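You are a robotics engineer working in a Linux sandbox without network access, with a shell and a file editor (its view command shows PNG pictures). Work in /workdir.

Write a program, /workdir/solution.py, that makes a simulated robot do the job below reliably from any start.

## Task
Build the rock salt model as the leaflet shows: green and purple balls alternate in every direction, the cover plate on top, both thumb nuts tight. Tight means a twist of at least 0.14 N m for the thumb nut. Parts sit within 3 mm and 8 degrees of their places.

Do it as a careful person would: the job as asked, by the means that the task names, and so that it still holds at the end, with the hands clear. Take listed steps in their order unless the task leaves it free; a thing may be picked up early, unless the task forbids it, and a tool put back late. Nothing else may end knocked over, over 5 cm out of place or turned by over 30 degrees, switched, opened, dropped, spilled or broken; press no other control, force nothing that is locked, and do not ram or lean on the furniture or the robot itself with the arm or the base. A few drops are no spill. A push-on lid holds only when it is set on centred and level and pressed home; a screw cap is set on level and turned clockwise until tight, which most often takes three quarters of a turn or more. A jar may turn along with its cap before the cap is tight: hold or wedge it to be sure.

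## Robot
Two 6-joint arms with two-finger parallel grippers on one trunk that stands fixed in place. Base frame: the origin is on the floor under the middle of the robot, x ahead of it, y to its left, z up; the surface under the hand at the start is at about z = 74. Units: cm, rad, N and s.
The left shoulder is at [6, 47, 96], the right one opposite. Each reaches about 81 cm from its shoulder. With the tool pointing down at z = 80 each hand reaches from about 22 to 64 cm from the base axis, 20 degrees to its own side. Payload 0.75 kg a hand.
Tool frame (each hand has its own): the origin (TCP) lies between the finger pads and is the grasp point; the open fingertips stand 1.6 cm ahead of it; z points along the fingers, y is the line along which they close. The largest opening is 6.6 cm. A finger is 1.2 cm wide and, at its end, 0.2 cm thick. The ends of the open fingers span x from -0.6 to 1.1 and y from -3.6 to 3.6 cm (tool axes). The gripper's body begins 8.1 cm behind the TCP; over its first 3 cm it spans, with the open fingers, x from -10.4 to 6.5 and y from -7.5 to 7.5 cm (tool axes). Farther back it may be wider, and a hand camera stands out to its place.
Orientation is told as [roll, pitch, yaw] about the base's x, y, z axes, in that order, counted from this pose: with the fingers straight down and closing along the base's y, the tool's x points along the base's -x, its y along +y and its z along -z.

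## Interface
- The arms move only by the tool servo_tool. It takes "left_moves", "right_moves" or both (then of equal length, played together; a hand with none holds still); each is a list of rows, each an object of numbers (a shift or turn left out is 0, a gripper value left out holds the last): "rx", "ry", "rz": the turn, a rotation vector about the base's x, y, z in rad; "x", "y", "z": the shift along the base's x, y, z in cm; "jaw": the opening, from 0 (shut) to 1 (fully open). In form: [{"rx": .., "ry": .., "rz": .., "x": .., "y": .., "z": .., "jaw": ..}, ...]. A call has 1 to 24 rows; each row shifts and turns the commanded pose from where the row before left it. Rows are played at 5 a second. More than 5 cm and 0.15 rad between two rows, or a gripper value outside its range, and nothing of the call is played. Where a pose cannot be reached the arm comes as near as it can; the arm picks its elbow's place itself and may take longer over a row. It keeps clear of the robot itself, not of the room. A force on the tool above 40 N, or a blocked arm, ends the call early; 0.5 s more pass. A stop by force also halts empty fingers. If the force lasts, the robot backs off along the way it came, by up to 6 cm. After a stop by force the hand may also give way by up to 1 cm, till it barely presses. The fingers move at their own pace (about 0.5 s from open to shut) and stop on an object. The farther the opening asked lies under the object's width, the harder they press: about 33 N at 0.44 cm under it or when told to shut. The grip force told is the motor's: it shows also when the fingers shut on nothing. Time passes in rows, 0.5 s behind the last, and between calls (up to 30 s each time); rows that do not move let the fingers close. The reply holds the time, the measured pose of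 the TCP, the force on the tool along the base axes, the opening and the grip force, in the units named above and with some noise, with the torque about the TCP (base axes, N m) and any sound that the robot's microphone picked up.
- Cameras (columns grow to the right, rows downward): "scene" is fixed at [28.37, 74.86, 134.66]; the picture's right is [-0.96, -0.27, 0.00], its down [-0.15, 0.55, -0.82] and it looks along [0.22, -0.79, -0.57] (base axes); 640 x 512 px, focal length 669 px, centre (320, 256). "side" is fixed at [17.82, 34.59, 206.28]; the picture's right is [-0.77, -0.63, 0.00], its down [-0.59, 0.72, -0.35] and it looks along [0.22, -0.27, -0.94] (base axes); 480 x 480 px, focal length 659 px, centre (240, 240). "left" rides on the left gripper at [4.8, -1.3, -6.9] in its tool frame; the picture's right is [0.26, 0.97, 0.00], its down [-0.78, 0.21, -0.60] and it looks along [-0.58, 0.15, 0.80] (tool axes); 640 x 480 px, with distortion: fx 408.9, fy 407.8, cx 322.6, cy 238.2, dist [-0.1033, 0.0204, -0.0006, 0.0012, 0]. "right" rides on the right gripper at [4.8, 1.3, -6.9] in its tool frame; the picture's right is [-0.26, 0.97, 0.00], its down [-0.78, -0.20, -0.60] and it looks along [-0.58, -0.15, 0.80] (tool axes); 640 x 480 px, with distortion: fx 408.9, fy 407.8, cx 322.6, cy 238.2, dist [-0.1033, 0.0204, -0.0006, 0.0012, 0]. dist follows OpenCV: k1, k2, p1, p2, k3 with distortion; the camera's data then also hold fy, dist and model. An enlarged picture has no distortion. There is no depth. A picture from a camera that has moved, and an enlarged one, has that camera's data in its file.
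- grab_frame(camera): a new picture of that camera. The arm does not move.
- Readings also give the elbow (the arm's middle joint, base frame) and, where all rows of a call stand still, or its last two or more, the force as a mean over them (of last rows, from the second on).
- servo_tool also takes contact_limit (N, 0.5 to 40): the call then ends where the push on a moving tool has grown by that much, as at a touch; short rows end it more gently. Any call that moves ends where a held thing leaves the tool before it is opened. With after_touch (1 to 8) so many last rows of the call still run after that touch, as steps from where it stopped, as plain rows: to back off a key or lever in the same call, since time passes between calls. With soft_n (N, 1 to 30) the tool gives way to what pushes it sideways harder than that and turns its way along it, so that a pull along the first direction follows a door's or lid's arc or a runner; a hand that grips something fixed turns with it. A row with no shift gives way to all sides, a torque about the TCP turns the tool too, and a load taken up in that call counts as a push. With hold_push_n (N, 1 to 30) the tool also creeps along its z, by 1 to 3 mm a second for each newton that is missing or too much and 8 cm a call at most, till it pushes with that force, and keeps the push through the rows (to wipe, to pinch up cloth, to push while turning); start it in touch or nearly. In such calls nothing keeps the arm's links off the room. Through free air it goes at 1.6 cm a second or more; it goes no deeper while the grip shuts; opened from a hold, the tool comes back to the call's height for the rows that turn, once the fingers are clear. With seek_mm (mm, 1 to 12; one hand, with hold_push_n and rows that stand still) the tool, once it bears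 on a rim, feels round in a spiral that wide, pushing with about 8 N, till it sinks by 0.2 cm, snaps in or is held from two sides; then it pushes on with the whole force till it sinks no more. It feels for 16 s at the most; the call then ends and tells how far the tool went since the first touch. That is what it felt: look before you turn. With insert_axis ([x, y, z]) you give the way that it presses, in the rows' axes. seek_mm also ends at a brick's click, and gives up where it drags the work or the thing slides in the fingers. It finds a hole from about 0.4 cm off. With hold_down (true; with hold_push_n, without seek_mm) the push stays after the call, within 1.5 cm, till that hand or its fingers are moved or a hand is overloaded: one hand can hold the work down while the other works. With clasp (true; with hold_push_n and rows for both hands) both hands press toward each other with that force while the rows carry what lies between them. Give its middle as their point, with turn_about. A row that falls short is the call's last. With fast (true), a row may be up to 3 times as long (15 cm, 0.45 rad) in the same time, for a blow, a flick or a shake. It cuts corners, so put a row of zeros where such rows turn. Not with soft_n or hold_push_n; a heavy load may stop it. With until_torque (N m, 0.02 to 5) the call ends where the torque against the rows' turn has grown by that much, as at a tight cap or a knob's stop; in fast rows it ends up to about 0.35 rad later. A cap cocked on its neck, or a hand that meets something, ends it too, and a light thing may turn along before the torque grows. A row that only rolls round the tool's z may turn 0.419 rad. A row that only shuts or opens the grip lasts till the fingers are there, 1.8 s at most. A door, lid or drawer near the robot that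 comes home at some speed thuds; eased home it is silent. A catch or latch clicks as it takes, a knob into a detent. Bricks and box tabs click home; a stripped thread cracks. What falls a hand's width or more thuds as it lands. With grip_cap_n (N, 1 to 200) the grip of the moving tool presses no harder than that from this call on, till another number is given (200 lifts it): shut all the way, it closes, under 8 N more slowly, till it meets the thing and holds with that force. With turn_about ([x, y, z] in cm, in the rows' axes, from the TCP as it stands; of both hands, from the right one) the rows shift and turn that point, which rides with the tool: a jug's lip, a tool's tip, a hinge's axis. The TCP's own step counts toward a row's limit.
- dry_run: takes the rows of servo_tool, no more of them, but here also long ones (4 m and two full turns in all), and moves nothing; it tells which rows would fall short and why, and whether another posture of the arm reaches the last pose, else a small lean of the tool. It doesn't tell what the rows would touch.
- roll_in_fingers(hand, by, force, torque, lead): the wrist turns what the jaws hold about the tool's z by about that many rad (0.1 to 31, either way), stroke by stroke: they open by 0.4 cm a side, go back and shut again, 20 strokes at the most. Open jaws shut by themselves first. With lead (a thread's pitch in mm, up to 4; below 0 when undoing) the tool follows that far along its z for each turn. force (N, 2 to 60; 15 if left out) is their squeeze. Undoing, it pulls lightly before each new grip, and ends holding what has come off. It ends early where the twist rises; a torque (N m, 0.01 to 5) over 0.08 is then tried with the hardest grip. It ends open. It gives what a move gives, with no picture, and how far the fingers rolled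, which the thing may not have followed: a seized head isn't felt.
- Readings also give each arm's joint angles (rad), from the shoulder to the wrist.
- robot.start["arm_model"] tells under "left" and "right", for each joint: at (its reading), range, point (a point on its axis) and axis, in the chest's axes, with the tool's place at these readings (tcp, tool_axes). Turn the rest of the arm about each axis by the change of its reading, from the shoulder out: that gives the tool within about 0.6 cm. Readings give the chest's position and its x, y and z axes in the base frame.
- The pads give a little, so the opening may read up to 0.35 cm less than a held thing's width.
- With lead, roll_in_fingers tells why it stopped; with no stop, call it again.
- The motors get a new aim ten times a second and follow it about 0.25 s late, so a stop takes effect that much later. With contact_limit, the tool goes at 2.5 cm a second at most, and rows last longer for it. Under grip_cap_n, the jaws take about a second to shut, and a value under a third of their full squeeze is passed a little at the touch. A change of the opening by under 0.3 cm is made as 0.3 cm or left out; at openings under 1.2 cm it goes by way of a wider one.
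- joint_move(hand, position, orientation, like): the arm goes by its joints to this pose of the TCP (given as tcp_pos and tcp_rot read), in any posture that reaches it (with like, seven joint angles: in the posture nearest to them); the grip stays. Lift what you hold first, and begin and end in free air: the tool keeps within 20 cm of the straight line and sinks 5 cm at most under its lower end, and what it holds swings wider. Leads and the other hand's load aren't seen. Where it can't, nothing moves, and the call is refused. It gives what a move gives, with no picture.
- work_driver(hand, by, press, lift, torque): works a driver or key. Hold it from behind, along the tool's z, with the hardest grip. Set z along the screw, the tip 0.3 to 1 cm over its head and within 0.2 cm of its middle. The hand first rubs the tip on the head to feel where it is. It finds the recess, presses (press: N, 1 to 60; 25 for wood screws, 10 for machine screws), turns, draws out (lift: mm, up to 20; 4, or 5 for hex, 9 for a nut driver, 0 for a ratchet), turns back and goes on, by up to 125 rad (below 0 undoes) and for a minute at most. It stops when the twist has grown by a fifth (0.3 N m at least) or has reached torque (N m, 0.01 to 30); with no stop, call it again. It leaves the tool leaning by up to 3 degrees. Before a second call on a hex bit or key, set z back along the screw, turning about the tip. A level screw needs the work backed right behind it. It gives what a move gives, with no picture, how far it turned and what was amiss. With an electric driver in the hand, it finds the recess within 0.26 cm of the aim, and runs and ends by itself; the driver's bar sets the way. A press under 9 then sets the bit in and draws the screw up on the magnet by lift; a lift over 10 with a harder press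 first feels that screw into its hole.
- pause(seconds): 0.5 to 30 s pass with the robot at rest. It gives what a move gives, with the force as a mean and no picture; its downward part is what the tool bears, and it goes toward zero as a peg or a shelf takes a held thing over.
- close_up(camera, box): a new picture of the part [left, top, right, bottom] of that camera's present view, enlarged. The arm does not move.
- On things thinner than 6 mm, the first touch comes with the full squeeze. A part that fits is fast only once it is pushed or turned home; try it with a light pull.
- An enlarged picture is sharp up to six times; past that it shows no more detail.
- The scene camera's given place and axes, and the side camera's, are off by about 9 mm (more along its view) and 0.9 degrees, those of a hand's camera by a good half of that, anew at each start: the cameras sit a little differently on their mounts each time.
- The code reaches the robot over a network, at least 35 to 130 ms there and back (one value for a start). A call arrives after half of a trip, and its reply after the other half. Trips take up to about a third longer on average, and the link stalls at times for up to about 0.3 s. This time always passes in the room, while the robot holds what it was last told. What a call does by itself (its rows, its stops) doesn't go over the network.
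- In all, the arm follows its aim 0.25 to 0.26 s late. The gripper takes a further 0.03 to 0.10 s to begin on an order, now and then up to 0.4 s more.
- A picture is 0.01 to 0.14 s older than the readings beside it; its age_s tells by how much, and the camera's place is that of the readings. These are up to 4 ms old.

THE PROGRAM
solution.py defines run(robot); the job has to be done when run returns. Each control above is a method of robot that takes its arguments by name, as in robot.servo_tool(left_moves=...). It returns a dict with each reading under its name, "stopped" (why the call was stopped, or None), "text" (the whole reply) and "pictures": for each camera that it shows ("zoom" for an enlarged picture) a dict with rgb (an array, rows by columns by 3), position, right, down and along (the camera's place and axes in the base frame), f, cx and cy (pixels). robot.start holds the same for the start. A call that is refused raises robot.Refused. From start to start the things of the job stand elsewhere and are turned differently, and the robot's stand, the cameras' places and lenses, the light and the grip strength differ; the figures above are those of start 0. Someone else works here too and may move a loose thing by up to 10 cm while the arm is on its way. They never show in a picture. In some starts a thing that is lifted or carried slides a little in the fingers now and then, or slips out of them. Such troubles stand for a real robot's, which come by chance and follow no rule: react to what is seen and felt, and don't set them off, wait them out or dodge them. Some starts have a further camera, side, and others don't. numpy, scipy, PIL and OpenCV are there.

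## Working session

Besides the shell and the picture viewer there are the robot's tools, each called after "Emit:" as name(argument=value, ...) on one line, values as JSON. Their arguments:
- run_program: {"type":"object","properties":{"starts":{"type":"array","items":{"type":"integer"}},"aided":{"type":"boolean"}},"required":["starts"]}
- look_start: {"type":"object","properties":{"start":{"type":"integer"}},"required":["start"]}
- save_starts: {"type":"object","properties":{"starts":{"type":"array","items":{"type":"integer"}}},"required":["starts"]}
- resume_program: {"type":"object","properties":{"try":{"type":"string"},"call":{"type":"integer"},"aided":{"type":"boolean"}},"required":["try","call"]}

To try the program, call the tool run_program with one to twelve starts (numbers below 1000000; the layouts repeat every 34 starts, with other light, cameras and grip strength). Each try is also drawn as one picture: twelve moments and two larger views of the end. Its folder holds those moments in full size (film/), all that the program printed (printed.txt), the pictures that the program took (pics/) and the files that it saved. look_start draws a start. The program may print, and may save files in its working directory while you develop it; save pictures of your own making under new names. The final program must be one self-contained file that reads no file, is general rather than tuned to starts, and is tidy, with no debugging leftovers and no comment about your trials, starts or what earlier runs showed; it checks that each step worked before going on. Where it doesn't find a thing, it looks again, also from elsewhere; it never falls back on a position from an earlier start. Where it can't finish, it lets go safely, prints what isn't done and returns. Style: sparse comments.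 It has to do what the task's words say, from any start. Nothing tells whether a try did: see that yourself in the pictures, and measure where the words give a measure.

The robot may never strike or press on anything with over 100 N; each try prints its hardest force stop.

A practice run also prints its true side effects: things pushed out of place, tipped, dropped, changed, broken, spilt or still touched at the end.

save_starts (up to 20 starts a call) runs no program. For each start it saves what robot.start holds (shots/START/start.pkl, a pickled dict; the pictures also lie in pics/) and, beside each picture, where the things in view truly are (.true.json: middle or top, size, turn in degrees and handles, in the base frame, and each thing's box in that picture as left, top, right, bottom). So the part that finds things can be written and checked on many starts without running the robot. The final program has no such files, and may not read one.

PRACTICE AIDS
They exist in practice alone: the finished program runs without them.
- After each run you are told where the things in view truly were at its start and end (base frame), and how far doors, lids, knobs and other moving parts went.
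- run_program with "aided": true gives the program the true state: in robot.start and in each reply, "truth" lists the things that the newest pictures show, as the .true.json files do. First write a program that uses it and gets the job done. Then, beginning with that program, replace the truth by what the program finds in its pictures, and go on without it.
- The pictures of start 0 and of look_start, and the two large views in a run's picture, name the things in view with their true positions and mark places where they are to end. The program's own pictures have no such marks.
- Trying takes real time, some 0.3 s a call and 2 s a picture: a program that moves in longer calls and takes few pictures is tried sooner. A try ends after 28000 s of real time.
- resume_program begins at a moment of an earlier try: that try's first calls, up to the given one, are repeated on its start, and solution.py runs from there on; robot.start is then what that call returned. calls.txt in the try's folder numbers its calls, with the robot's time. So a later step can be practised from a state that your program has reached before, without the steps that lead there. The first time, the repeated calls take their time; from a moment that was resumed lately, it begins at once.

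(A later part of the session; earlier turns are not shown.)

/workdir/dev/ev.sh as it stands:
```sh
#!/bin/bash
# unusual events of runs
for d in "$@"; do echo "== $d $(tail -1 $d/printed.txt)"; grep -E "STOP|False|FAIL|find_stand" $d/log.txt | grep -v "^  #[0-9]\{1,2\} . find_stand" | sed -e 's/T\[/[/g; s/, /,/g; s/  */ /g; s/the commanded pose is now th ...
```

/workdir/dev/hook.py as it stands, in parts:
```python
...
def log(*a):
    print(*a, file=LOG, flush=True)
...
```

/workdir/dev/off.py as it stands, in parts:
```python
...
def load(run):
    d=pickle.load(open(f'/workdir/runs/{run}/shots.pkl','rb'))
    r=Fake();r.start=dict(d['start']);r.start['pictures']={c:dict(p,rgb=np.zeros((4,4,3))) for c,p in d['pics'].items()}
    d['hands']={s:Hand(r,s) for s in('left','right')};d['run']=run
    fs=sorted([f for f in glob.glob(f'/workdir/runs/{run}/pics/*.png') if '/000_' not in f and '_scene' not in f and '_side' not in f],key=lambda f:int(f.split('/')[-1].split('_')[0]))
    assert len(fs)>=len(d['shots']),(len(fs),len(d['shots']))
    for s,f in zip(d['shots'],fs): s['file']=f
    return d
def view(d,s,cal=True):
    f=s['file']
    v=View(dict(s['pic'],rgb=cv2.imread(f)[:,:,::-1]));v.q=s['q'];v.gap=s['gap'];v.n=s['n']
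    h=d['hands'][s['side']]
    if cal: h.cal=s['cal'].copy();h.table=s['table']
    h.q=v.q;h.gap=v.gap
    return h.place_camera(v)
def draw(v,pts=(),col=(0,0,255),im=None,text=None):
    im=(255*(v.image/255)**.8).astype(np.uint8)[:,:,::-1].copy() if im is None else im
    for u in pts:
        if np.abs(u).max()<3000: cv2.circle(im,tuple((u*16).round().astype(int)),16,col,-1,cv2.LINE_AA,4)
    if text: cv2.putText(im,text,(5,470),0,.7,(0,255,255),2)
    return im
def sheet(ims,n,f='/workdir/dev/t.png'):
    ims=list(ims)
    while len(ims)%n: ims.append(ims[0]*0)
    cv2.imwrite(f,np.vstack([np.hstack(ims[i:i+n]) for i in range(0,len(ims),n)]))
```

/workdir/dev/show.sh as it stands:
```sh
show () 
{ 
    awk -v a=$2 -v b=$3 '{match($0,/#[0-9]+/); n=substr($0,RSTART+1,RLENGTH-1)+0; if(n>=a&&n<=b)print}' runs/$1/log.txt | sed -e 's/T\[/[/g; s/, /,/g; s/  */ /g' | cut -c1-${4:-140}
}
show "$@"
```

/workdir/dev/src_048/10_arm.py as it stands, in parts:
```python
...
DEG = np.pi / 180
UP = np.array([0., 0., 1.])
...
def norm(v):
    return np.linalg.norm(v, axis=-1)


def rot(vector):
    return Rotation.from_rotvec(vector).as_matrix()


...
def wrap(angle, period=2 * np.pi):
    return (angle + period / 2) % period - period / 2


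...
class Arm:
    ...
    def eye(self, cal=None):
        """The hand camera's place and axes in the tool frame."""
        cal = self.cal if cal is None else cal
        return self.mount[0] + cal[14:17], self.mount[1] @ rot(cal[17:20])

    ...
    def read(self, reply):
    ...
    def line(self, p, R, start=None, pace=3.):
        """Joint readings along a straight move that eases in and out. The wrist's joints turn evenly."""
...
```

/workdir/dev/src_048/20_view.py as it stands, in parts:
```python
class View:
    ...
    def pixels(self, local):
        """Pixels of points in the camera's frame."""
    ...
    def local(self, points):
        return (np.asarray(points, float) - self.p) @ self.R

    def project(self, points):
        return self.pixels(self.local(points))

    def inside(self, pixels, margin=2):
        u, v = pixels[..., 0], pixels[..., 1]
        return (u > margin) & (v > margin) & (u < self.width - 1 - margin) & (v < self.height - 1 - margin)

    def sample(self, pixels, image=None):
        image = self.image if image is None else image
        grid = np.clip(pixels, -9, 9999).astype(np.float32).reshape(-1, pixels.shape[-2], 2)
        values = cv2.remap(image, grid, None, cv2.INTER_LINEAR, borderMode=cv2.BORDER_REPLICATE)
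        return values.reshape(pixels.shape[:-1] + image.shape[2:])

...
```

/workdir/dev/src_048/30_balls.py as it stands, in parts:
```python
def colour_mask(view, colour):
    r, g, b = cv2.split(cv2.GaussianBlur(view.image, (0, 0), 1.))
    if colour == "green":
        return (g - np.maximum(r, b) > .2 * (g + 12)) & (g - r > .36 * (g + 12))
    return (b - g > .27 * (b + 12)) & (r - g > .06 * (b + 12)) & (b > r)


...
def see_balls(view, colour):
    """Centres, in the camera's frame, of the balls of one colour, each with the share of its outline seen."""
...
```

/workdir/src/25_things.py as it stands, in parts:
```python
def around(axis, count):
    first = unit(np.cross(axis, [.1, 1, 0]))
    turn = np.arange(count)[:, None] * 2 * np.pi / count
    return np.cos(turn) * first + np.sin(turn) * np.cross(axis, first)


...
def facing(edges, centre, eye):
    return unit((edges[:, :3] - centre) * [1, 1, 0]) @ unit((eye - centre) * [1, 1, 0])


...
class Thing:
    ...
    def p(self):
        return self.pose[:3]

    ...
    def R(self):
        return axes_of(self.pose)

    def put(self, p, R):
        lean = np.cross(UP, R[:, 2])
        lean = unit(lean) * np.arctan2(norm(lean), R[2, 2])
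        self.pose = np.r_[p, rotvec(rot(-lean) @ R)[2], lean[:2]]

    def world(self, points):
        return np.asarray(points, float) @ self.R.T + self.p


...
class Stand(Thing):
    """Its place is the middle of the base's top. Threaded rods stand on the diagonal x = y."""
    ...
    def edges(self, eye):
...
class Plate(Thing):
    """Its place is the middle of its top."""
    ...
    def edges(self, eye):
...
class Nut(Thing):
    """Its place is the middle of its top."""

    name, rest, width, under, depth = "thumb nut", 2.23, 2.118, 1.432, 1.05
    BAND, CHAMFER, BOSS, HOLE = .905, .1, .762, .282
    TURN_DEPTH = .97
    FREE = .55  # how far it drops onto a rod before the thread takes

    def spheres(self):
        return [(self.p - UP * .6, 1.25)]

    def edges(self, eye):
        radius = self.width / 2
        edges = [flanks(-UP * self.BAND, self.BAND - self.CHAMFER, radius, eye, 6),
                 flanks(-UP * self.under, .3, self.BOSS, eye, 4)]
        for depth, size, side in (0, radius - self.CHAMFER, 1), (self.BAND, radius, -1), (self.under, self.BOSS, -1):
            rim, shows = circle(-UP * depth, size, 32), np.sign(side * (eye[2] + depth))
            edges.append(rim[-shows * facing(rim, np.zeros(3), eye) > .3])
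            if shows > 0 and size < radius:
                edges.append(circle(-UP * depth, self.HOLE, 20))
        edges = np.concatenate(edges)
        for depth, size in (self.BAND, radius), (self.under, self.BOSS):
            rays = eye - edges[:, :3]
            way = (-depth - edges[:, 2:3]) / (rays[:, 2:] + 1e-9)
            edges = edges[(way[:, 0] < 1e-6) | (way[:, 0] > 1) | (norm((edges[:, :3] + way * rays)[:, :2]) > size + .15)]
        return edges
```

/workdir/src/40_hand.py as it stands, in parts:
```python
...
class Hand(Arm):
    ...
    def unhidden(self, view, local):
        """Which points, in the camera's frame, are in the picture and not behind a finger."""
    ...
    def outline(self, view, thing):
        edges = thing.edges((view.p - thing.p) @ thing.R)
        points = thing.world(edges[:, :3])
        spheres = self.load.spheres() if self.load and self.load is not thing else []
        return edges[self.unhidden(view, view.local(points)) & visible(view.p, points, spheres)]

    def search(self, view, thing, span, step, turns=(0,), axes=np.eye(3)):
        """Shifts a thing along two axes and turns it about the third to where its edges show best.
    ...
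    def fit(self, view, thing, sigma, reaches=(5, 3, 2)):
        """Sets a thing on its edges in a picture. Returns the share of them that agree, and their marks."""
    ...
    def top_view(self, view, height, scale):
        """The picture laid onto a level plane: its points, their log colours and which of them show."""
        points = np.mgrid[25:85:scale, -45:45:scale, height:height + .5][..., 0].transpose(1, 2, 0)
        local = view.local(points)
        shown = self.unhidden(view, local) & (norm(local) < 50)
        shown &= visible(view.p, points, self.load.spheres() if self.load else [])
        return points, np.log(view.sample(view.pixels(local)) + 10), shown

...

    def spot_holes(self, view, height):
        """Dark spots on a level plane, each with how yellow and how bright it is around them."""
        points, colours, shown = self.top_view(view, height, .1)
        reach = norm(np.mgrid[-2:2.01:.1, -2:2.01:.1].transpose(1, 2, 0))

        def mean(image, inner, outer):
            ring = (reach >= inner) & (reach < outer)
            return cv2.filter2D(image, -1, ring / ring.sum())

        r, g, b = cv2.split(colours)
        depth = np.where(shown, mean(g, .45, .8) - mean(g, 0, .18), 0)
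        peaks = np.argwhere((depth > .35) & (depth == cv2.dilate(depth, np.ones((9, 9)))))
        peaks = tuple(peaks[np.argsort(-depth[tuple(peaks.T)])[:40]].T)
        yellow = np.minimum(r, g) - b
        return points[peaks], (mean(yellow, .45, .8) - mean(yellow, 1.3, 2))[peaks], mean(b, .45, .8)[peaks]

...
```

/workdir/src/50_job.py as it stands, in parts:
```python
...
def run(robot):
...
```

```bash
cd /workdir; grep -H DROP runs/049_*/log.txt | sed -e 's/runs.049_start//; s/.log.txt:DROP//; s/, /,/g; s/  */ /g'; N=6 dev/ev.sh runs/049_* | grep -v "^== "; dev/show.sh 049_start317 0 400 130 | grep -B12 -A3 "thread (False" | head -40
```

```text
205 9 22 [ 64.66 -22.44 92.2 ] [([68.0,-12.5,75.5],85.0,0),([65.2,-21.9,75.5],92.0,0)]
205 16 21 [51.84 -4.41 92.37] [([67.8,-12.5,75.5],84.0,0),([52.3,-3.9,76.5],132.0,0)]
222 4 21 [ 65.98 -21.18 87.68] [([67.0,-12.7,75.5],86.0,0),([66.7,-22.3,75.5],85.0,0)]
302 6 23 [ 61.93 -26.57 91.63] [([62.1,-11.9,75.5],90.0,0),([62.2,-24.6,75.5],82.0,0)]
302 6 23 [ 62.66 -26.47 91.87] [([62.1,-11.9,75.5],90.0,0),([62.5,-24.4,75.5],81.0,0)]
305 18 23 [55.03 -0.48 92.36] [([68.1,-14.8,75.5],81.0,0),([75.0,-3.7,74.7],101.0,0)]
308 19 25 [55.6 -2.66 92.46] [([64.4,-17.3,75.5],93.0,0),([57.2,-3.2,76.5],158.0,0)]
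308 8 19 [ 65.26 -16.85 93.27] [([64.7,-16.2,75.5],94.0,0),([57.2,-3.2,76.5],158.0,0)]
311 2 23 [ 65.58 -28.38 82.01] [([60.4,-14.6,75.5],113.0,0),([65.3,-26.5,75.5],112.0,0)]
311 3 23 [ 66.15 -28.38 85.05] [([60.3,-14.6,75.5],113.0,0),([65.5,-26.3,75.5],112.0,0)]
314 12 25 [ 57.78 -24.25 92.55] [([60.6,-19.6,75.5],84.0,0),([49.8,-16.2,74.7],-118.0,180)]
314 6 17 [ 50.74 -15.66 92.11] [([60.6,-19.6,75.5],84.0,0),([50.4,-16.2,74.7],-119.0,180)]
317 2 22 [ 65.4 -23.56 81.99] [([66.0,-12.3,75.5],86.0,0),([65.3,-24.9,75.5],86.0,0)]
317 3 22 [ 66.01 -23.35 84.91] [([66.0,-12.3,75.5],86.0,0),([65.6,-24.7,75.5],86.0,0)]
320 10 24 [ 64.04 -26. 92.38] [([62.2,-15.5,75.5],105.0,0),([64.4,-24.6,75.5],111.0,0)]
320 17 22 [51.98 -4.71 92.67] [([62.1,-15.4,75.5],105.0,0),([52.5,-2.2,76.9],158.0,82)]
323 4 21 [ 62.35 -23.4 87.54] [([61.8,-10.3,75.5],95.0,0),([63.0,-23.1,75.5],95.0,0)]
323 9 21 [ 62.25 -21.49 92.64] [([61.7,-10.3,75.5],94.0,0),([62.4,-21.3,75.5],98.0,0)]
326 15 21 [54.71 -5.03 91.84] [([58.3,-10.8,75.5],89.0,0),([54.3,-3.7,76.5],131.0,0)]
326 8 16 [ 58.55 -11.12 92.74] [([58.1,-10.1,75.5],90.0,0),([54.3,-3.7,76.5],131.0,0)]
329 7 25 [ 67.18 -28.69 92.64] [([69.3,-16.7,75.5],80.0,0),([67.6,-28.9,75.5],80.0,0)]
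329 3 24 [ 67.65 -28.54 84.64] [([69.2,-16.7,75.5],80.0,0),([67.9,-28.8,75.5],80.0,0)]
 #372 r locate False [ 65.92 -24.38 76.2 ] [66.5,-22.4,75.5] y85 t0
 #372 r pick False [-0.06 -0. -1.01] gap 3.67
 #384 STOP stopped in row 5 (right hand): the held thing left the tool; 
 #449 r pick False [-5.38 -4.46 4.37] gap 3.60
 #109 l locate False [44.45 25.37 77.22] [44.0,25.0,77.2] y-82 t0
 #293 l locate False [49.62 19.73 77.14] [48.6,18.7,77.2] y-86 t0
```

```bash
cd /workdir; grep -l "locate False" runs/049_*/log.txt; grep -B2 -A8 "l locate False" runs/049_*/log.txt | sed -e 's/runs.049_start//; s/.log.txt//; s/T\[/[/g; s/, /,/g; s/  */ /g' | cut -c1-130; grep CHECK runs/049_start317/log.txt | awk '{printf "%s ", $1}'; echo;  grep CHECK runs/049_start320/log.txt | awk '{printf "%s ", $1}'
```

```text
runs/049_start222/log.txt
runs/049_start308/log.txt
runs/049_start329/log.txt
308- #103 l plan green ball (1,1) [44.38 25.34 77.22] (0,29) (-42,29)
308- #105 l locate True [44.45 25.37 77.22] [44.0,25.0,77.2] y-82 t0
308: #109 l locate False [44.45 25.37 77.22] [44.0,25.0,77.2] y-82 t0
308- #111 l locate True [44.48 25.38 77.22] [44.0,25.0,77.2] y-82 t0
308- #115 l locate True [44.54 25.36 77.22] [44.0,25.0,77.2] y-82 t0
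308- #117 l pick True [-0.15 -0. 0.14] gap 3.90
308- #119 l sight_load True grip [0.18 0.01 0.62] lean [-0. 1.37] q 0.85 gap 3.90 at [ 1.59 1.89 14.48] [53.1,2.9,90.1] y-124 t1
308- #119 l sight_stand True q 0.78 [51.96 1.55 75.74 0.01]
308- #124 l sight_load True grip [0.18 0.01 0.62] lean [ 0.15 -0.12] q 0.78 gap 3.90 at [ 1.64 1.72 14.52] [53.1,2.7,90.2] y-124 t
308- #124 l sight_stand True q 0.80 [51.93 1.57 75.74 0.01]
308- #126 l sight_load True grip [0.18 0.01 0.62] lean [-0.14 -0.32] q 0.80 gap 3.90 at [ 1.64 1.67 13.24] [53.1,2.7,88.9] y-124 t
--
329- #287 l plan green ball (1,1) [49.89 19.5 77.14] (0,29) (-41,29)
329- #289 l locate True [49.62 19.73 77.14] [48.6,18.7,77.2] y-86 t0
329: #293 l locate False [49.62 19.73 77.14] [48.6,18.7,77.2] y-86 t0
329- #295 l locate True [49.66 19.72 77.14] [48.6,18.7,77.2] y-86 t0
329- #300 l locate True [49.58 19.75 77.14] [48.6,18.7,77.2] y-86 t0
329- #302 l pick True [ 0.03 -0.04 0.04] gap 3.91
329- #304 l sight_load True grip [0.28 0.03 0.57] lean [-0.59 1.37] q 0.81 gap 3.91 at [ 2.13 1.31 14.91] [53.6,2.4,90.6] y-127 t1
329- #304 l sight_stand True q 0.73 [52.88 2.04 75.7 -0.02]
329- #308 l sight_load True grip [0.28 0.03 0.56] lean [ 0. -0.1] q 0.73 gap 3.91 at [ 1.61 1.7 14.46] [53.2,2.6,90.1] y-127 t1
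329- #308 l sight_stand True q 0.78 [52.86 2.07 75.7 -0.02]
329- #310 l sight_load True grip [0.27 0.03 0.56] lean [-0.08 0.11] q 0.78 gap 3.91 at [ 1.56 1.64 13.15] [53.2,2.6,88.9] y-127 t1
#57 #82 #118 #151 #179 #204 #231 #255 #287 #323 #346 #369 #392 #506 
#57 #80 #103 #127 #150 #173 #195 #217 #239 #261 #283 #305 #327 #393 
```

```bash
cd /workdir; dev/show.sh 049_start317 82 152 150 | head -24; dev/show.sh 049_start317 392 450 170 | head -30; cat > dev/q4.py <<'E'
exec(open('dev/off.py').read())
ims=[]
for run,ns in(('049_start308',(109,115)),('049_start329',(293,))):
    d=load(run)
    for s in d['shots']:
        if s['n'] in ns:
            v=view(d,s);r=see_balls(v,'green');im=draw(v,text=str(s['n'])+' '+str([(round(norm(c),1),round(q,2)) for c,q in r]))
            m=colour_mask(v,'green').astype(np.uint8);cv2.drawContours(im,cv2.findContours(m,cv2.RETR_LIST,cv2.CHAIN_APPROX_NONE)[0],-1,(0,0,255),1);ims.append(cv2.resize(im,None,fx=.7,fy=.7))
sheet(ims,3)
E
python3 dev/q4.py
```

```text
#82 CHECK r add_ball ('purple',(1,-1))
 #82 r plan purple ball (1,-1) [ 47.56 -27.8 76.16] (0,36) (45,36)
 #84 r locate True [ 47.74 -27.79 76.16] [46.9,-28.8,76.3] y-61 t0
 #90 r locate True [ 47.84 -27.52 76.16] [47.0,-28.5,76.3] y-61 t0
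 #92 r locate True [ 47.72 -27.53 76.16] [47.0,-28.5,76.3] y-62 t0
 #96 r locate True [ 47.74 -27.37 76.16] [47.0,-28.4,76.3] y-62 t0
 #98 r pick True [-0.15 -0.24 0.01] gap 2.24
 #100 r sight_load True grip [ 0.21 -0. 0.92] lean [-0.16 1.07] q 0.00 gap 2.24 at [ 1.59 -1.66 12.74] [53.1,-0.6,88.3] y-16 t1
 #100 r sight_stand True q 0.97 [51.47 2.12 75.59 0.02]
 #110 r sight_load True grip [ 0.21 -0. 0.91] lean [-0.24 0.04] q 0.97 gap 2.24 at [ 1.59 -1.67 12.79] [53.1,-0.7,88.4] y-16 t0
 #110 r sight_stand True q 1.00 [51.46 2.11 75.6 0.02]
 #112 r sight_load True grip [ 0.2 -0. 0.92] lean [ 0.16 -0.24] q 1.00 gap 2.24 at [ 1.63 -1.66 11.46] [53.1,-0.7,87.1] y-16 t1
 #115 r thread (True,array([-0.05, 0.02,-0.84]))
 #117 r sight_stand True q 0.80 [51.45 2.11 75.56 0.02]
 #117 r confirm (True,0.9583333)
#118 CHECK l add_ball ('green',(1,1))
 #118 l plan green ball (1,1) [53.38 26.72 77.24] (0,31) (-41,31)
 #120 l locate True [53.32 27.06 77.24] [51.9,25.7,77.2] y-73 t0
 #125 l locate True [53.38 27.03 77.24] [51.9,25.7,77.2] y-73 t0
 #127 l pick True [-0.28 0.14 -0.13] gap 3.90
 #129 l sight_load True grip [-0.04 0. 0.57] lean [-0.51 1.46] q 0.83 gap 3.90 at [ 1.98 1.45 14.76] [53.5,2.5,90.4] y-114 t2
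 #129 l sight_stand True q 0.80 [53.33 2.3 75.74 0.02]
 #140 l sight_load True grip [-0.04 0. 0.57] lean [-0.07 0.18] q 0.80 gap 3.90 at [ 1.46 1.68 14.62] [53.0,2.7,90.2] y-114 t1
 #140 l sight_stand True q 0.87 [53.32 2.31 75.8 0.03]
#392 CHECK r add_plate ()
#392 r scan 
 #398 r plan cover plate (0,0) [ 65.95 -17.42 76.43] (-3,45) (90,45)
 #400 r sight_stand True q 0.92 [51.43 2.02 75.66 0.02]
 #403 r locate True [ 66.04 -17.4 76.35] [65.6,-18.7,76.0] y-94 t0
 #408 r locate True [ 66.03 -17.43 76.37] [65.6,-18.7,76.0] y-94 t0
 #410 r pick True [-0.18 0.04 0.04] gap 5.50
 #413 r sight_load True grip [ 0.04 -0. 1.09] lean [0.58 3.44] q 0.98 gap 5.50 at [ 0.2 -4.33 15.91] [51.7,-3.3,91.2] y0 t4
 #424 r sight_load True grip [ 0.05 -0. 1.08] lean [ 0.22 -0.14] q 0.96 gap 5.50 at [-0.06 -0.21 13.82] [51.5,0.8,89.1] y0 t0
 #432 r sight_load True grip [ 0.04 -0. 1.09] lean [ 0.31 -0.14] q 1.00 gap 5.50 at [-0.09 -0.16 13.23] [51.4,0.8,88.5] y0 t0
 #442 r sight_load True grip [ 0.04 -0. 1.09] lean [-0.16 0.27] q 1.00 gap 5.50 at [-0.03 -0.16 13.09] [51.5,0.8,88.3] y0 t1
```

View /workdir/dev/t.png

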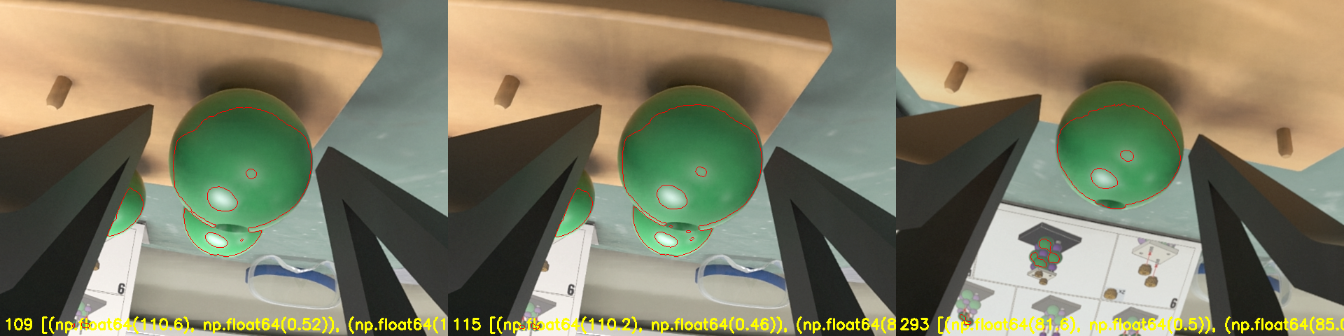

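```bash
cd /workdir; cat > dev/q5.py <<'E'
exec(open('dev/off.py').read())
ims=[]
for run in('049_start314','049_start320','049_start205','049_start308','049_start305','049_start326'):
    d=load(run)
    near=[s for s in d['shots'] if s['tag']=='dropnear' and s['side']=='right']
    for s in near:
        v=view(d,s);ts=[t for t in (s['truth']['things'] if isinstance(s['truth'],dict) else s['truth']) if 'nut' in t['name']]
        ts=[t for t in ts if abs(t['centre'][2]-75.5)>.2]
        if ts:
            u=v.project(np.array(ts[0]['centre']))
            if abs(u[0]-320)<120 and abs(u[1]-140)<110: ims.append(cv2.resize(draw(v,text=run[-3:]+' '+str(s['n'])),None,fx=.75,fy=.75,interpolation=cv2.INTER_AREA))
print(len(ims));sheet(ims[:6],3)
E
python3 dev/q5.py
```

```text
4
```

View /workdir/dev/t.png

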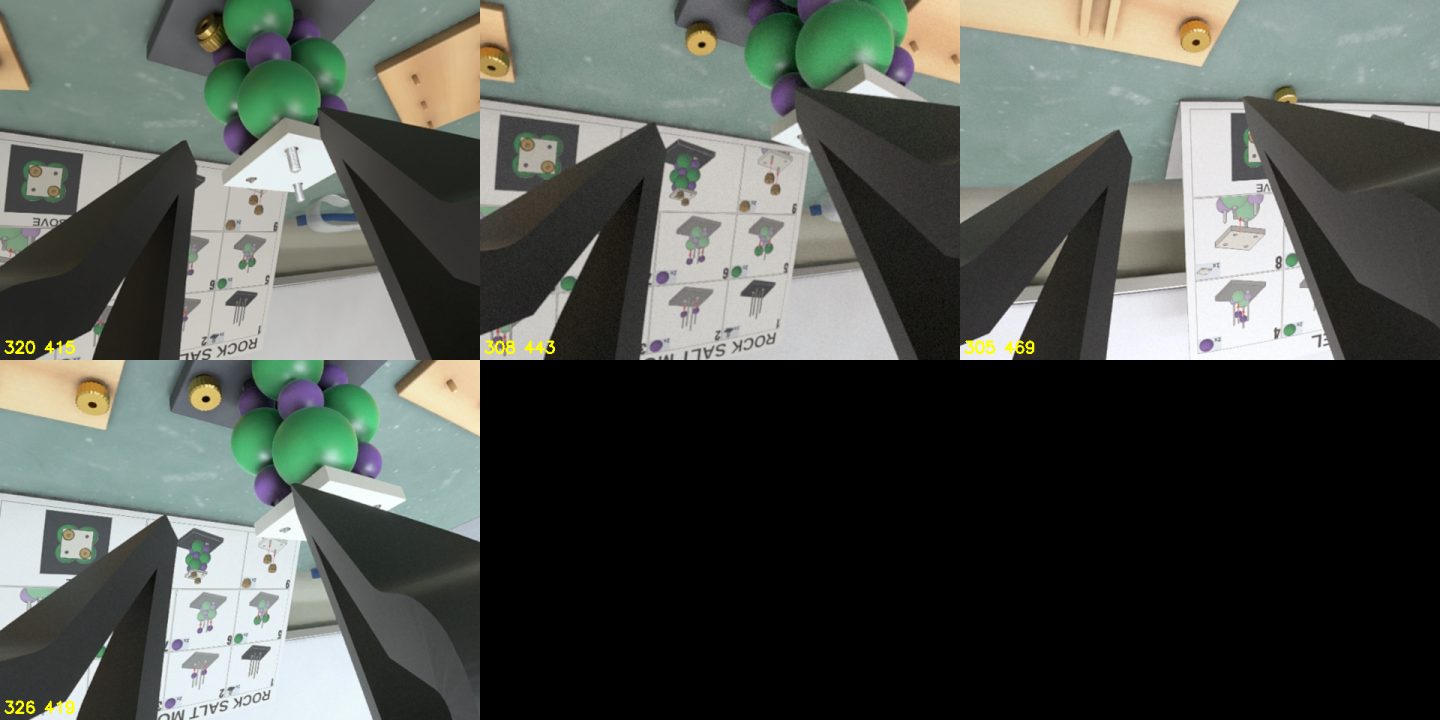

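```bash
cd /workdir; python3 - <<'E'
def sub(f,a,b):
    s=open(f).read(); assert s.count(a)==1,(f,a,s.count(a)); open(f,'w').write(s.replace(a,b))
f='src/40_hand.py'
s=open(f).read()
i=s.index('    def spot_holes(')
s=s[:i]+'''    def spots(self, view, height, measure, inner, outer, least):
        """Points on a level plane at which `measure` of the log colours stands out, the clearest first."""
        points, colours, shown = self.top_view(view, height, .1)
        reach = norm(np.mgrid[-2.5:2.51:.1, -2.5:2.51:.1].transpose(1, 2, 0))
        middle, ring = reach < inner, (reach >= outer[0]) & (reach < outer[1])
        score = cv2.filter2D(measure(*cv2.split(colours)), -1, middle / middle.sum() - ring / ring.sum()) * shown
        peaks = (score > least) & (score == cv2.dilate(score, np.ones((int(14 * outer[1]) | 1,) * 2)))
        return points[peaks][np.argsort(-score[peaks])]

    def spot_plate(self, view):
        holes = self.spots(view, self.table + Plate.rest, lambda r, g, b: -g, .18, (.45, .8), .35)[:40]
        rings = view.project(holes[:, None] + .6 * around(UP, 12))
        holes = holes[view.sample(rings)[..., 2].mean(1) > 1.2 * np.median(view.image)] if len(holes) else holes
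        best = .7, None
        for a, b in itertools.permutations(holes[:12], 2):
            scale = Stand.PITCH / norm(b - a)
            if .93 < scale < 1.13:
                centre = view.p + ((a + b + np.cross(UP, b - a)) / 2 - view.p) * scale
                plate = Plate(centre, wrap(np.arctan2(*(b - a)[1::-1]), np.pi / 2))
                if self.search(view, plate, .2, .05) > .25:
                    share = self.fit(view, plate, [.5, .5, .1, 1e-4])[0]
                    best = max(best, (share, plate), key=lambda item: item[0])
        return [best[1]] if best[1] else []

    def spot_nuts(self, view):
        """Nuts on the table, a board or the stand's base, whichever way up they lie."""
        nuts = []
        for point in self.spots(view, self.table + 1.5, lambda r, g, b: np.minimum(r, g) - b, .9, (1.5, 2.2), .15)[:5]:
            guesses, found = [], []
            for support, (axes, height) in itertools.product((0, Nut.BOARD, Stand.rest), Nut.WAYS):
                nut = Nut(point)
                middle = view.p + (point - view.p) * (self.table + support + height - view.p[2]) / (point - view.p)[2]
                nut.put(middle + axes[:, 2] * Nut.MIDDLE, axes)
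                guesses.append((self.search(view, nut, .42, .07), nut))
            for _, nut in sorted(guesses, key=lambda guess: -guess[0])[:6]:
                self.search(view, nut, .09, .03)
                share = self.fit(view, nut, [.3, .3, .2, 1e-4], reaches=(3, 2))[0]
                found.append((self.search(view, nut, 0, .01), share, nut))
            contrast, share, nut = max(found, key=lambda item: item[0] * item[1])
            nut.q = found
            if share > .6 and contrast > .25:
                nuts.append(nut)
        return nuts
'''
open(f,'w').write(s)
sub('src/25_things.py','''    FREE = .55  # how far it drops onto a rod before the thread takes
''','''    BOARD, MIDDLE = .8, .5
    FREE = .55  # how far it drops onto a rod before the thread takes
    # The ways it can lie: its axes, and its middle's height.
    WAYS = [(np.eye(3), under - MIDDLE), (rot([np.pi, 0, 0]), MIDDLE),
            *zip(rot(np.pi / 2 * around(UP, 12)), [width / 2] * 12)]
''')
E
cat > dev/q6.py <<'E'
exec(open('dev/off.py').read())
def tr(s,name):
    t=s['truth'];t=t['things'] if isinstance(t,dict) else t
    return [x for x in t or [] if name in x['name']]
if __name__=='__main__':
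  for run in sys.argv[1:]:
    d=load(run);t0=time.time();n=0;line=[]
    for s in d['shots']:
        if s['tag'] not in('dropscan','dropnear'): continue
        v=view(d,s);h=d['hands'][s['side']];n+=1
        ts=tr(s,'nut')
        for nut in h.spot_nuts(v):
            t=min(ts,key=lambda t:norm(t['centre']-nut.p),default=None)
            tilt=int(round(np.arccos(np.clip(nut.R[2,2],-1,1))/DEG));c,q,_=max(nut.q,key=lambda i:i[0]*i[1])
            ok=t is not None and norm(t['centre']-nut.p)<3.5
            if not ok: line.append('FALSE%d%s(%d,%d) t%d c%.2f q%.2f'%(s['n'],s['tag'][4],*nut.p[:2],tilt,c,q))
            elif abs(t['tilt']-tilt)>20: line.append('WRONG%d%s %d/%d c%.2f q%.2f d%.0f'%(s['n'],s['tag'][4],tilt,t['tilt'],c,q,norm(nut.p-v.p)))
            else: line.append('%s%s%d:%.1f'%(s['side'][0],s['tag'][4],t['centre'][1],nut.world([0,0,-.716])[2]-h.table+74-t['centre'][2]))
    print(run[-3:],'%.1fs'%((time.time()-t0)/n),' '.join(line))
E
python3 dev/q6.py 049_start314 049_start320 049_start205 049_start308 049_start305 049_start326
```

```text
314 0.8s WRONG420s 0/180 c0.69 q0.67 d25 WRONG420s 90/0 c0.48 q0.69 d30 FALSE420s(57,-16) t90 c0.41 q0.65 rs-19:0.9 WRONG428s 0/180 c0.60 q0.74 d32 WRONG430s 90/0 c0.51 q0.64 d40 WRONG432s 90/180 c0.63 q0.76 d39 WRONG432s 90/0 c0.60 q0.87 d46 rn-19:0.0 FALSE438n(80,-10) t90 c0.51 q0.64 WRONG440n 0/180 c0.60 q0.78 d23 FALSE440n(53,-27) t90 c0.43 q0.62 FALSE440n(81,-10) t90 c0.66 q0.80 WRONG443s 90/0 c0.65 q0.80 d43 FALSE443s(42,-13) t90 c0.38 q0.76 FALSE445s(84,14) t0 c0.57 q0.73 WRONG447s 90/180 c0.60 q0.69 d37 WRONG447s 90/0 c0.55 q0.79 d47 FALSE455s(36,-16) t90 c0.39 q0.66
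320 0.8s rs-2:-1.9 rs-15:0.0 rs-15:0.0 FALSE397s(76,-11) t90 c0.61 q0.92 rs-2:-0.1 WRONG405s 90/0 c0.65 q1.00 d41 rn-15:0.1 rn-2:-1.8 FALSE415n(86,-12) t90 c0.48 q0.67 FALSE415n(80,-13) t90 c0.53 q0.83 FALSE420s(84,14) t0 c0.59 q0.80 FALSE420s(81,13) t0 c0.56 q0.71 WRONG436n 90/0 c0.51 q0.62 d34
205 0.8s rs-3:-0.0 FALSE436s(62,-27) t90 c0.39 q0.65 rs-3:-0.8 rs-3:-0.9 WRONG442s 90/0 c0.55 q0.63 d49 WRONG444s 90/0 c0.63 q0.88 d43 FALSE444s(62,-26) t90 c0.40 q0.61 rn-12:0.1 FALSE452n(81,-5) t90 c0.49 q0.66 FALSE452n(67,-21) t90 c0.35 q0.65 WRONG454n 90/0 c0.66 q0.89 d22 WRONG454n 90/0 c0.44 q0.64 d32 FALSE457s(58,-26) t90 c0.29 q0.64 FALSE459s(85,18) t0 c0.57 q0.66 FALSE459s(56,28) t90 c0.66 q0.93 FALSE461s(51,1) t90 c0.36 q0.62 FALSE465s(49,-12) t90 c0.34 q0.63 FALSE465s(46,16) t90 c0.36 q0.65 FALSE465s(38,21) t90 c0.34 q0.63 FALSE469s(46,15) t90 c0.32 q0.69 FALSE469s(40,23) t90 c0.29 q0.64 FALSE469s(54,-6) t90 c0.58 q0.86 FALSE471s(48,35) t90 c0.36 q0.61
308 0.7s rs-3:-0.0 WRONG423s 90/0 c0.54 q0.70 d35 FALSE425s(76,-13) t90 c0.45 q0.83 FALSE425s(79,-8) t90 c0.57 q0.78 rs-3:-0.9 rs-3:-0.1 FALSE431s(52,8) t90 c0.47 q0.61 WRONG433s 90/0 c0.50 q0.69 d42 FALSE433s(62,-32) t90 c0.38 q0.67 FALSE435s(43,9) t90 c0.33 q0.60 FALSE435s(43,-21) t90 c0.32 q0.72 FALSE437s(55,-29) t90 c0.28 q0.68 rn-16:0.1 rn-3:-0.1 WRONG443n 90/0 c0.48 q0.72 d26 FALSE443n(77,-15) t90 c0.44 q0.66 FALSE443n(84,-12) t90 c0.52 q0.74 WRONG446s 90/0 c0.56 q0.66 d44 FALSE448s(79,13) t90 c0.58 q0.63 FALSE454s(50,0) t90 c0.32 q0.63
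305 0.7s rs-3:-0.1 FALSE451s(43,16) t90 c0.35 q0.65 FALSE453s(63,-27) t90 c0.40 q0.66 FALSE453s(69,-20) t90 c0.44 q0.65 FALSE463s(46,-20) t90 c0.31 q0.63 FALSE465s(48,-39) t90 c0.40 q0.65 FALSE465s(49,-27) t90 c0.29 q0.61 rn-3:0.0 rn-14:-0.0 ls-3:-0.1 FALSE472s(44,-13) t90 c0.57 q0.94 FALSE474s(85,21) t0 c0.59 q0.73 FALSE476s(53,0) t90 c0.34 q0.71 FALSE480s(50,0) t90 c0.36 q0.69 FALSE484s(45,-15) t90 c0.38 q0.60 FALSE484s(43,20) t90 c0.30 q0.63
326 0.8s rs-3:-0.0 rs-10:-0.0 rs-10:-0.0 rs-3:-0.8 rs-3:-0.0 WRONG407s 90/0 c0.50 q0.76 d39 FALSE407s(38,10) t90 c0.52 q0.66 FALSE407s(54,-25) t90 c0.38 q0.68 WRONG409s 90/0 c0.54 q0.73 d45 rn-3:-0.0 rn-10:0.0 rn-3:0.0 rn-10:0.1 FALSE419n(81,-12) t90 c0.53 q0.79 FALSE424s(83,14) t0 c0.57 q0.69 FALSE426s(48,-28) t90 c0.36 q0.63 FALSE436s(47,28) t90 c0.51 q0.86 ln-10:-0.0 FALSE440n(54,-21) t90 c0.36 q0.71 FALSE442n(81,-13) t90 c0.56 q0.71 FALSE442n(58,-17) t90 c0.52 q0.63 FALSE442n(84,-11) t90 c0.57 q0.80
```

```bash
cd /workdir; cat > dev/q7.py <<'E'
exec(open('dev/q6.py').read().split("if __name__")[0])
ims=[]
for run,n,y in(('049_start314',440,-16),('049_start314',420,-16),('049_start314',438,-19),('049_start205',454,-4),('049_start320',415,-2),('049_start320',399,-2),('049_start308',443,-16)):
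    d=load(run);s=[s for s in d['shots'] if s['n']==n][0];v=view(d,s);h=d['hands'][s['side']]
    nuts=h.spot_nuts(v)
    if not nuts: continue
    t=min(tr(s,'nut'),key=lambda t:abs(t['centre'][1]-y));nut=min(nuts,key=lambda x:norm(x.p-t['centre']))
    u=v.project(nut.world([0,0,-.6])).astype(int);w=36
    im=draw(v);im=cv2.copyMakeBorder(im,w,w,w,w,0)[u[1]:u[1]+2*w,u[0]:u[0]+2*w];im=cv2.resize(im,None,fx=3,fy=3,interpolation=cv2.INTER_CUBIC)
    col=[im.copy()]
    for c,q,x in sorted(nut.q,key=lambda i:-i[0]*i[1])[:2]:
        j=draw(v,(v.project(x.world(h.outline(v,x)[:,:3]))-u+w+.5)*3-.5,im=im.copy())
        cv2.putText(j,'%d c%.2f q%.2f'%(np.arccos(np.clip(x.R[2,2],-1,1))/DEG,c,q),(3,15),0,.5,(255,255,255),1);col.append(j)
    ims.append(np.vstack(col))
sheet(ims,len(ims))
E
python3 dev/q7.py
```

```text
(no output)
```

View /workdir/dev/t.png

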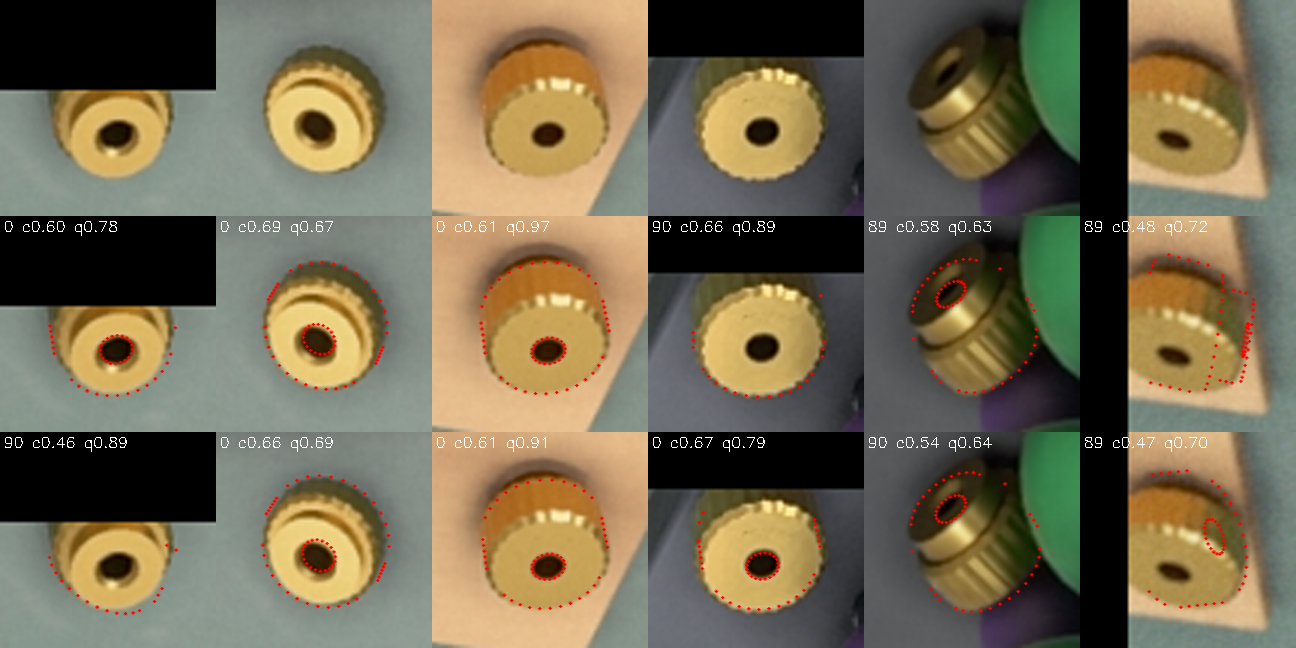

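```bash
cd /workdir; python3 - <<'E'
def sub(f,a,b):
    s=open(f).read(); assert s.count(a)==1,(f,a,s.count(a)); open(f,'w').write(s.replace(a,b))
f='src/40_hand.py'
s=open(f).read()
i=s.index('    def spot_nuts(')
s=s[:i]+'''    def spot_brass(self, view):
        """Places of brass-coloured things the size of a nut."""
        def yellow(r, g, b):
            return np.minimum(r, g) - b

        points = self.spots(view, self.table + 1.5, yellow, .9, (1.5, 2.2), .15)[:12]
        return [point for point in points if norm(point - view.p) < 36
                and np.median(yellow(*np.log(view.sample(view.project(point + .6 * around(UP, 12))) + 10).T)) > .5]

    def spot_nut(self, view, point):
        """Makes out a nut near `point`, on the table, a board or the stand's base, whichever way up it lies."""
        found = []
        for axes, height in Nut.WAYS:
            guesses = []
            for support in 0, Nut.BOARD, Stand.rest:
                nut, ray = Nut(point), point - view.p
                middle = view.p + ray * (self.table + support + height - view.p[2]) / ray[2]
                nut.put(middle + axes[:, 2] * Nut.MIDDLE, axes)
                guesses.append((self.search(view, nut, .56, .07), nut))
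            nut = max(guesses, key=lambda guess: guess[0])[1]
            self.search(view, nut, .09, .03)
            share = self.fit(view, nut, [.3, .3, 1e-4, .1 if abs(axes[2, 2]) < .5 else 1e-4], reaches=(3, 2, 2))[0]
            found.append((self.search(view, nut, 0, .01), share, nut))
        contrast, share, nut = max(found, key=lambda item: item[0] * item[1])
        self.found = found
        return nut if share > .6 and contrast > .3 else None
'''
open(f,'w').write(s)
f='src/25_things.py'
sub(f,'(rot([np.pi, 0, 0]), MIDDLE)','(rot([3.14, 0, 0]), MIDDLE)')
sub(f,'''            edges.append(rim[-shows * facing(rim, np.zeros(3), eye) > .3])
''','''            edges.append(rim[(-shows * facing(rim, np.zeros(3), eye) > .3) | (shows > 0 and size == self.BOSS)])
''')
E
cat > dev/q8.py <<'E'
exec(open('dev/q6.py').read().split("if __name__")[0])
def tl(n): return int(round(np.arccos(np.clip(n.R[2,2],-1,1))/DEG))
for run in sys.argv[1:]:
    d=load(run);line=[];fa=[];seen={}
    for s in d['shots']:
        if s['tag'] not in('dropscan','dropnear'): continue
        v=view(d,s);h=d['hands'][s['side']];ts=tr(s,'nut')
        for p in h.spot_brass(v):
            t=min(ts,key=lambda t:norm(t['centre']-p),default=None);ok=t is not None and norm(t['centre']-p)<3.5
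            if norm((p-h.shoulder)[:2])>76: continue
            u=v.project(p)
            if not ok: fa.append('(%d,%d)'%(p[0],p[1]))
            elif s['tag']=='dropscan': k=(s['side'][0],int(t['centre'][1]));seen[k]=seen.get(k,0)+1
            if 60<u[0]<580 and u[1]>45 and norm(p-v.p)<27 and (s['tag']=='dropnear' or not ok or t['tilt']>20):
                n=h.spot_nut(v,p);f=sorted(h.found,key=lambda i:-i[0]*i[1]);o=[x for x in f if abs(tl(x[2])-tl(f[0][2]))>40][0]
                line.append('[%s→%s %.2f*%.2f vs %d:%.2f%s]'%(t['tilt'] if ok else 'X',tl(n) if n else None,f[0][0],f[0][1],tl(o[2]),o[0]*o[1],' dz%.1f'%(n.world([0,0,-.716])[2]-h.table+74-t['centre'][2]) if n and ok else ''))
    print(run[-3:],seen,'false',' '.join(fa));print('   ',' '.join(line))
E
time python3 dev/q8.py $(ls runs | grep 049_)
```

```text
205 {('r', -3): 2} false 
    
222 {('r', -22): 2} false 
    
302 {('r', -11): 2, ('r', -24): 1} false 
    
305 {} false 
    
308 {('r', -3): 1, ('r', -16): 1} false 
    [0→0 0.62*0.84 vs 79:0.37 dz-0.1]
311 {('r', -14): 2, ('r', -26): 2} false 
    
314 {('r', -16): 2, ('r', -19): 2} false 
    [180→180 0.65*0.71 vs 0:0.44 dz0.9]
317 {('r', -24): 2} false 
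    
320 {('r', -2): 1, ('r', -15): 2} false 
    [82→None 0.56*0.60 vs 0:0.25]
323 {('r', -10): 2, ('r', -21): 2} false 
    
326 {('r', -3): 1, ('r', -10): 2} false 
    
329 {('r', -28): 2} false 
    
real	0m31.369s
user	0m29.225s
sys	0m2.898s
```

```bash
cd /workdir; cat > dev/q9.py <<'E'
exec(open('dev/q6.py').read().split("if __name__")[0])
def yellow(r,g,b): return np.minimum(r,g)-b
for run in sys.argv[1:]:
    d=load(run);T=[];F=[];miss=0
    for s in d['shots']:
        if s['tag'] not in('dropscan','dropnear'): continue
        v=view(d,s);h=d['hands'][s['side']];ts=tr(s,'nut')
        pts=h.spots(v,h.table+1.5,yellow,.9,(1.5,2.2),.08)[:20]
        for t in ts:
            l=v.local(t['centre'])
            if norm(l)<33 and v.inside(v.pixels(l),50) and h.unhidden(v,v.local(np.array(t['centre'])+2.5*around(UP,8))).all() and not any(norm(t['centre']-p)<3 for p in pts): miss+=1
        for p in pts:
            if norm((p-h.shoulder)[:2])>76 or norm(p-v.p)>36: continue
            y=lambda r:yellow(*np.log(v.sample(v.project(p+r*around(UP,16)))+10).T)
            c=np.median(y(.6));o=np.percentile(y(1.8),80)
            (T if any(norm(t['centre']-p)<3 for t in ts) else F).append((c,c-o))
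    T=np.array(T);F=np.array(F).reshape(-1,2)
    print(run[-3:],'miss',miss,'T',len(T),'abs',np.sort(T[:,0])[:3],'rel',np.sort(T[:,1])[:4],'F',len(F),'abs',np.sort(F[:,0])[-3:],'rel',np.sort(F[:,1])[-4:])
E
python3 dev/q9.py $(ls runs | grep 049_)
```

```text
205 miss 0 T 9 abs [-0.22 -0.21 -0.18] rel [0.01 0.08 0.2  0.21] F 115 abs [0.34 0.35 0.35] rel [0.14 0.15 0.16 0.16]
222 miss 0 T 8 abs [0.38 0.45 0.69] rel [0.03 0.17 0.28 0.36] F 99 abs [0.36 0.37 0.4 ] rel [0.11 0.13 0.13 0.26]
302 miss 0 T 7 abs [0.27 0.67 0.68] rel [-0.04  0.26  0.35  0.37] F 107 abs [0.38 0.39 0.39] rel [0.12 0.15 0.17 0.34]
305 miss 0 T 1 abs [0.68] rel [0.37] F 94 abs [0.35 0.37 0.38] rel [0.1  0.12 0.12 0.14]
308 miss 0 T 7 abs [-0.03  0.05  0.67] rel [-0.    0.    0.21  0.35] F 112 abs [0.38 0.38 0.39] rel [0.14 0.14 0.16 0.27]
311 miss 0 T 10 abs [0.24 0.25 0.28] rel [-0.01 -0.01 -0.01  0.36] F 108 abs [0.33 0.34 0.34] rel [0.1  0.11 0.15 0.22]
314 miss 0 T 8 abs [0.3  0.69 0.72] rel [-0.01  0.28  0.39  0.43] F 109 abs [0.41 0.41 0.41] rel [0.1  0.12 0.15 0.3 ]
317 miss 0 T 7 abs [0.29 0.67 0.67] rel [-0.02  0.3   0.34  0.35] F 91 abs [0.37 0.37 0.37] rel [0.12 0.12 0.14 0.18]
320 miss 0 T 11 abs [-0.23 -0.13 -0.13] rel [-0.01  0.    0.02  0.08] F 122 abs [0.4  0.41 0.41] rel [0.11 0.12 0.12 0.15]
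323 miss 0 T 8 abs [0.65 0.68 0.75] rel [0.34 0.36 0.37 0.44] F 90 abs [0.36 0.38 0.39] rel [0.09 0.11 0.14 0.33]
326 miss 1 T 11 abs [-0.19 -0.13  0.04] rel [-0.02 -0.01  0.04  0.18] F 130 abs [0.35 0.36 0.37] rel [0.12 0.12 0.13 0.19]
329 miss 0 T 8 abs [0.29 0.31 0.66] rel [-0.    0.06  0.33  0.38] F 93 abs [0.37 0.4  0.4 ] rel [0.13 0.17 0.22 0.23]
```

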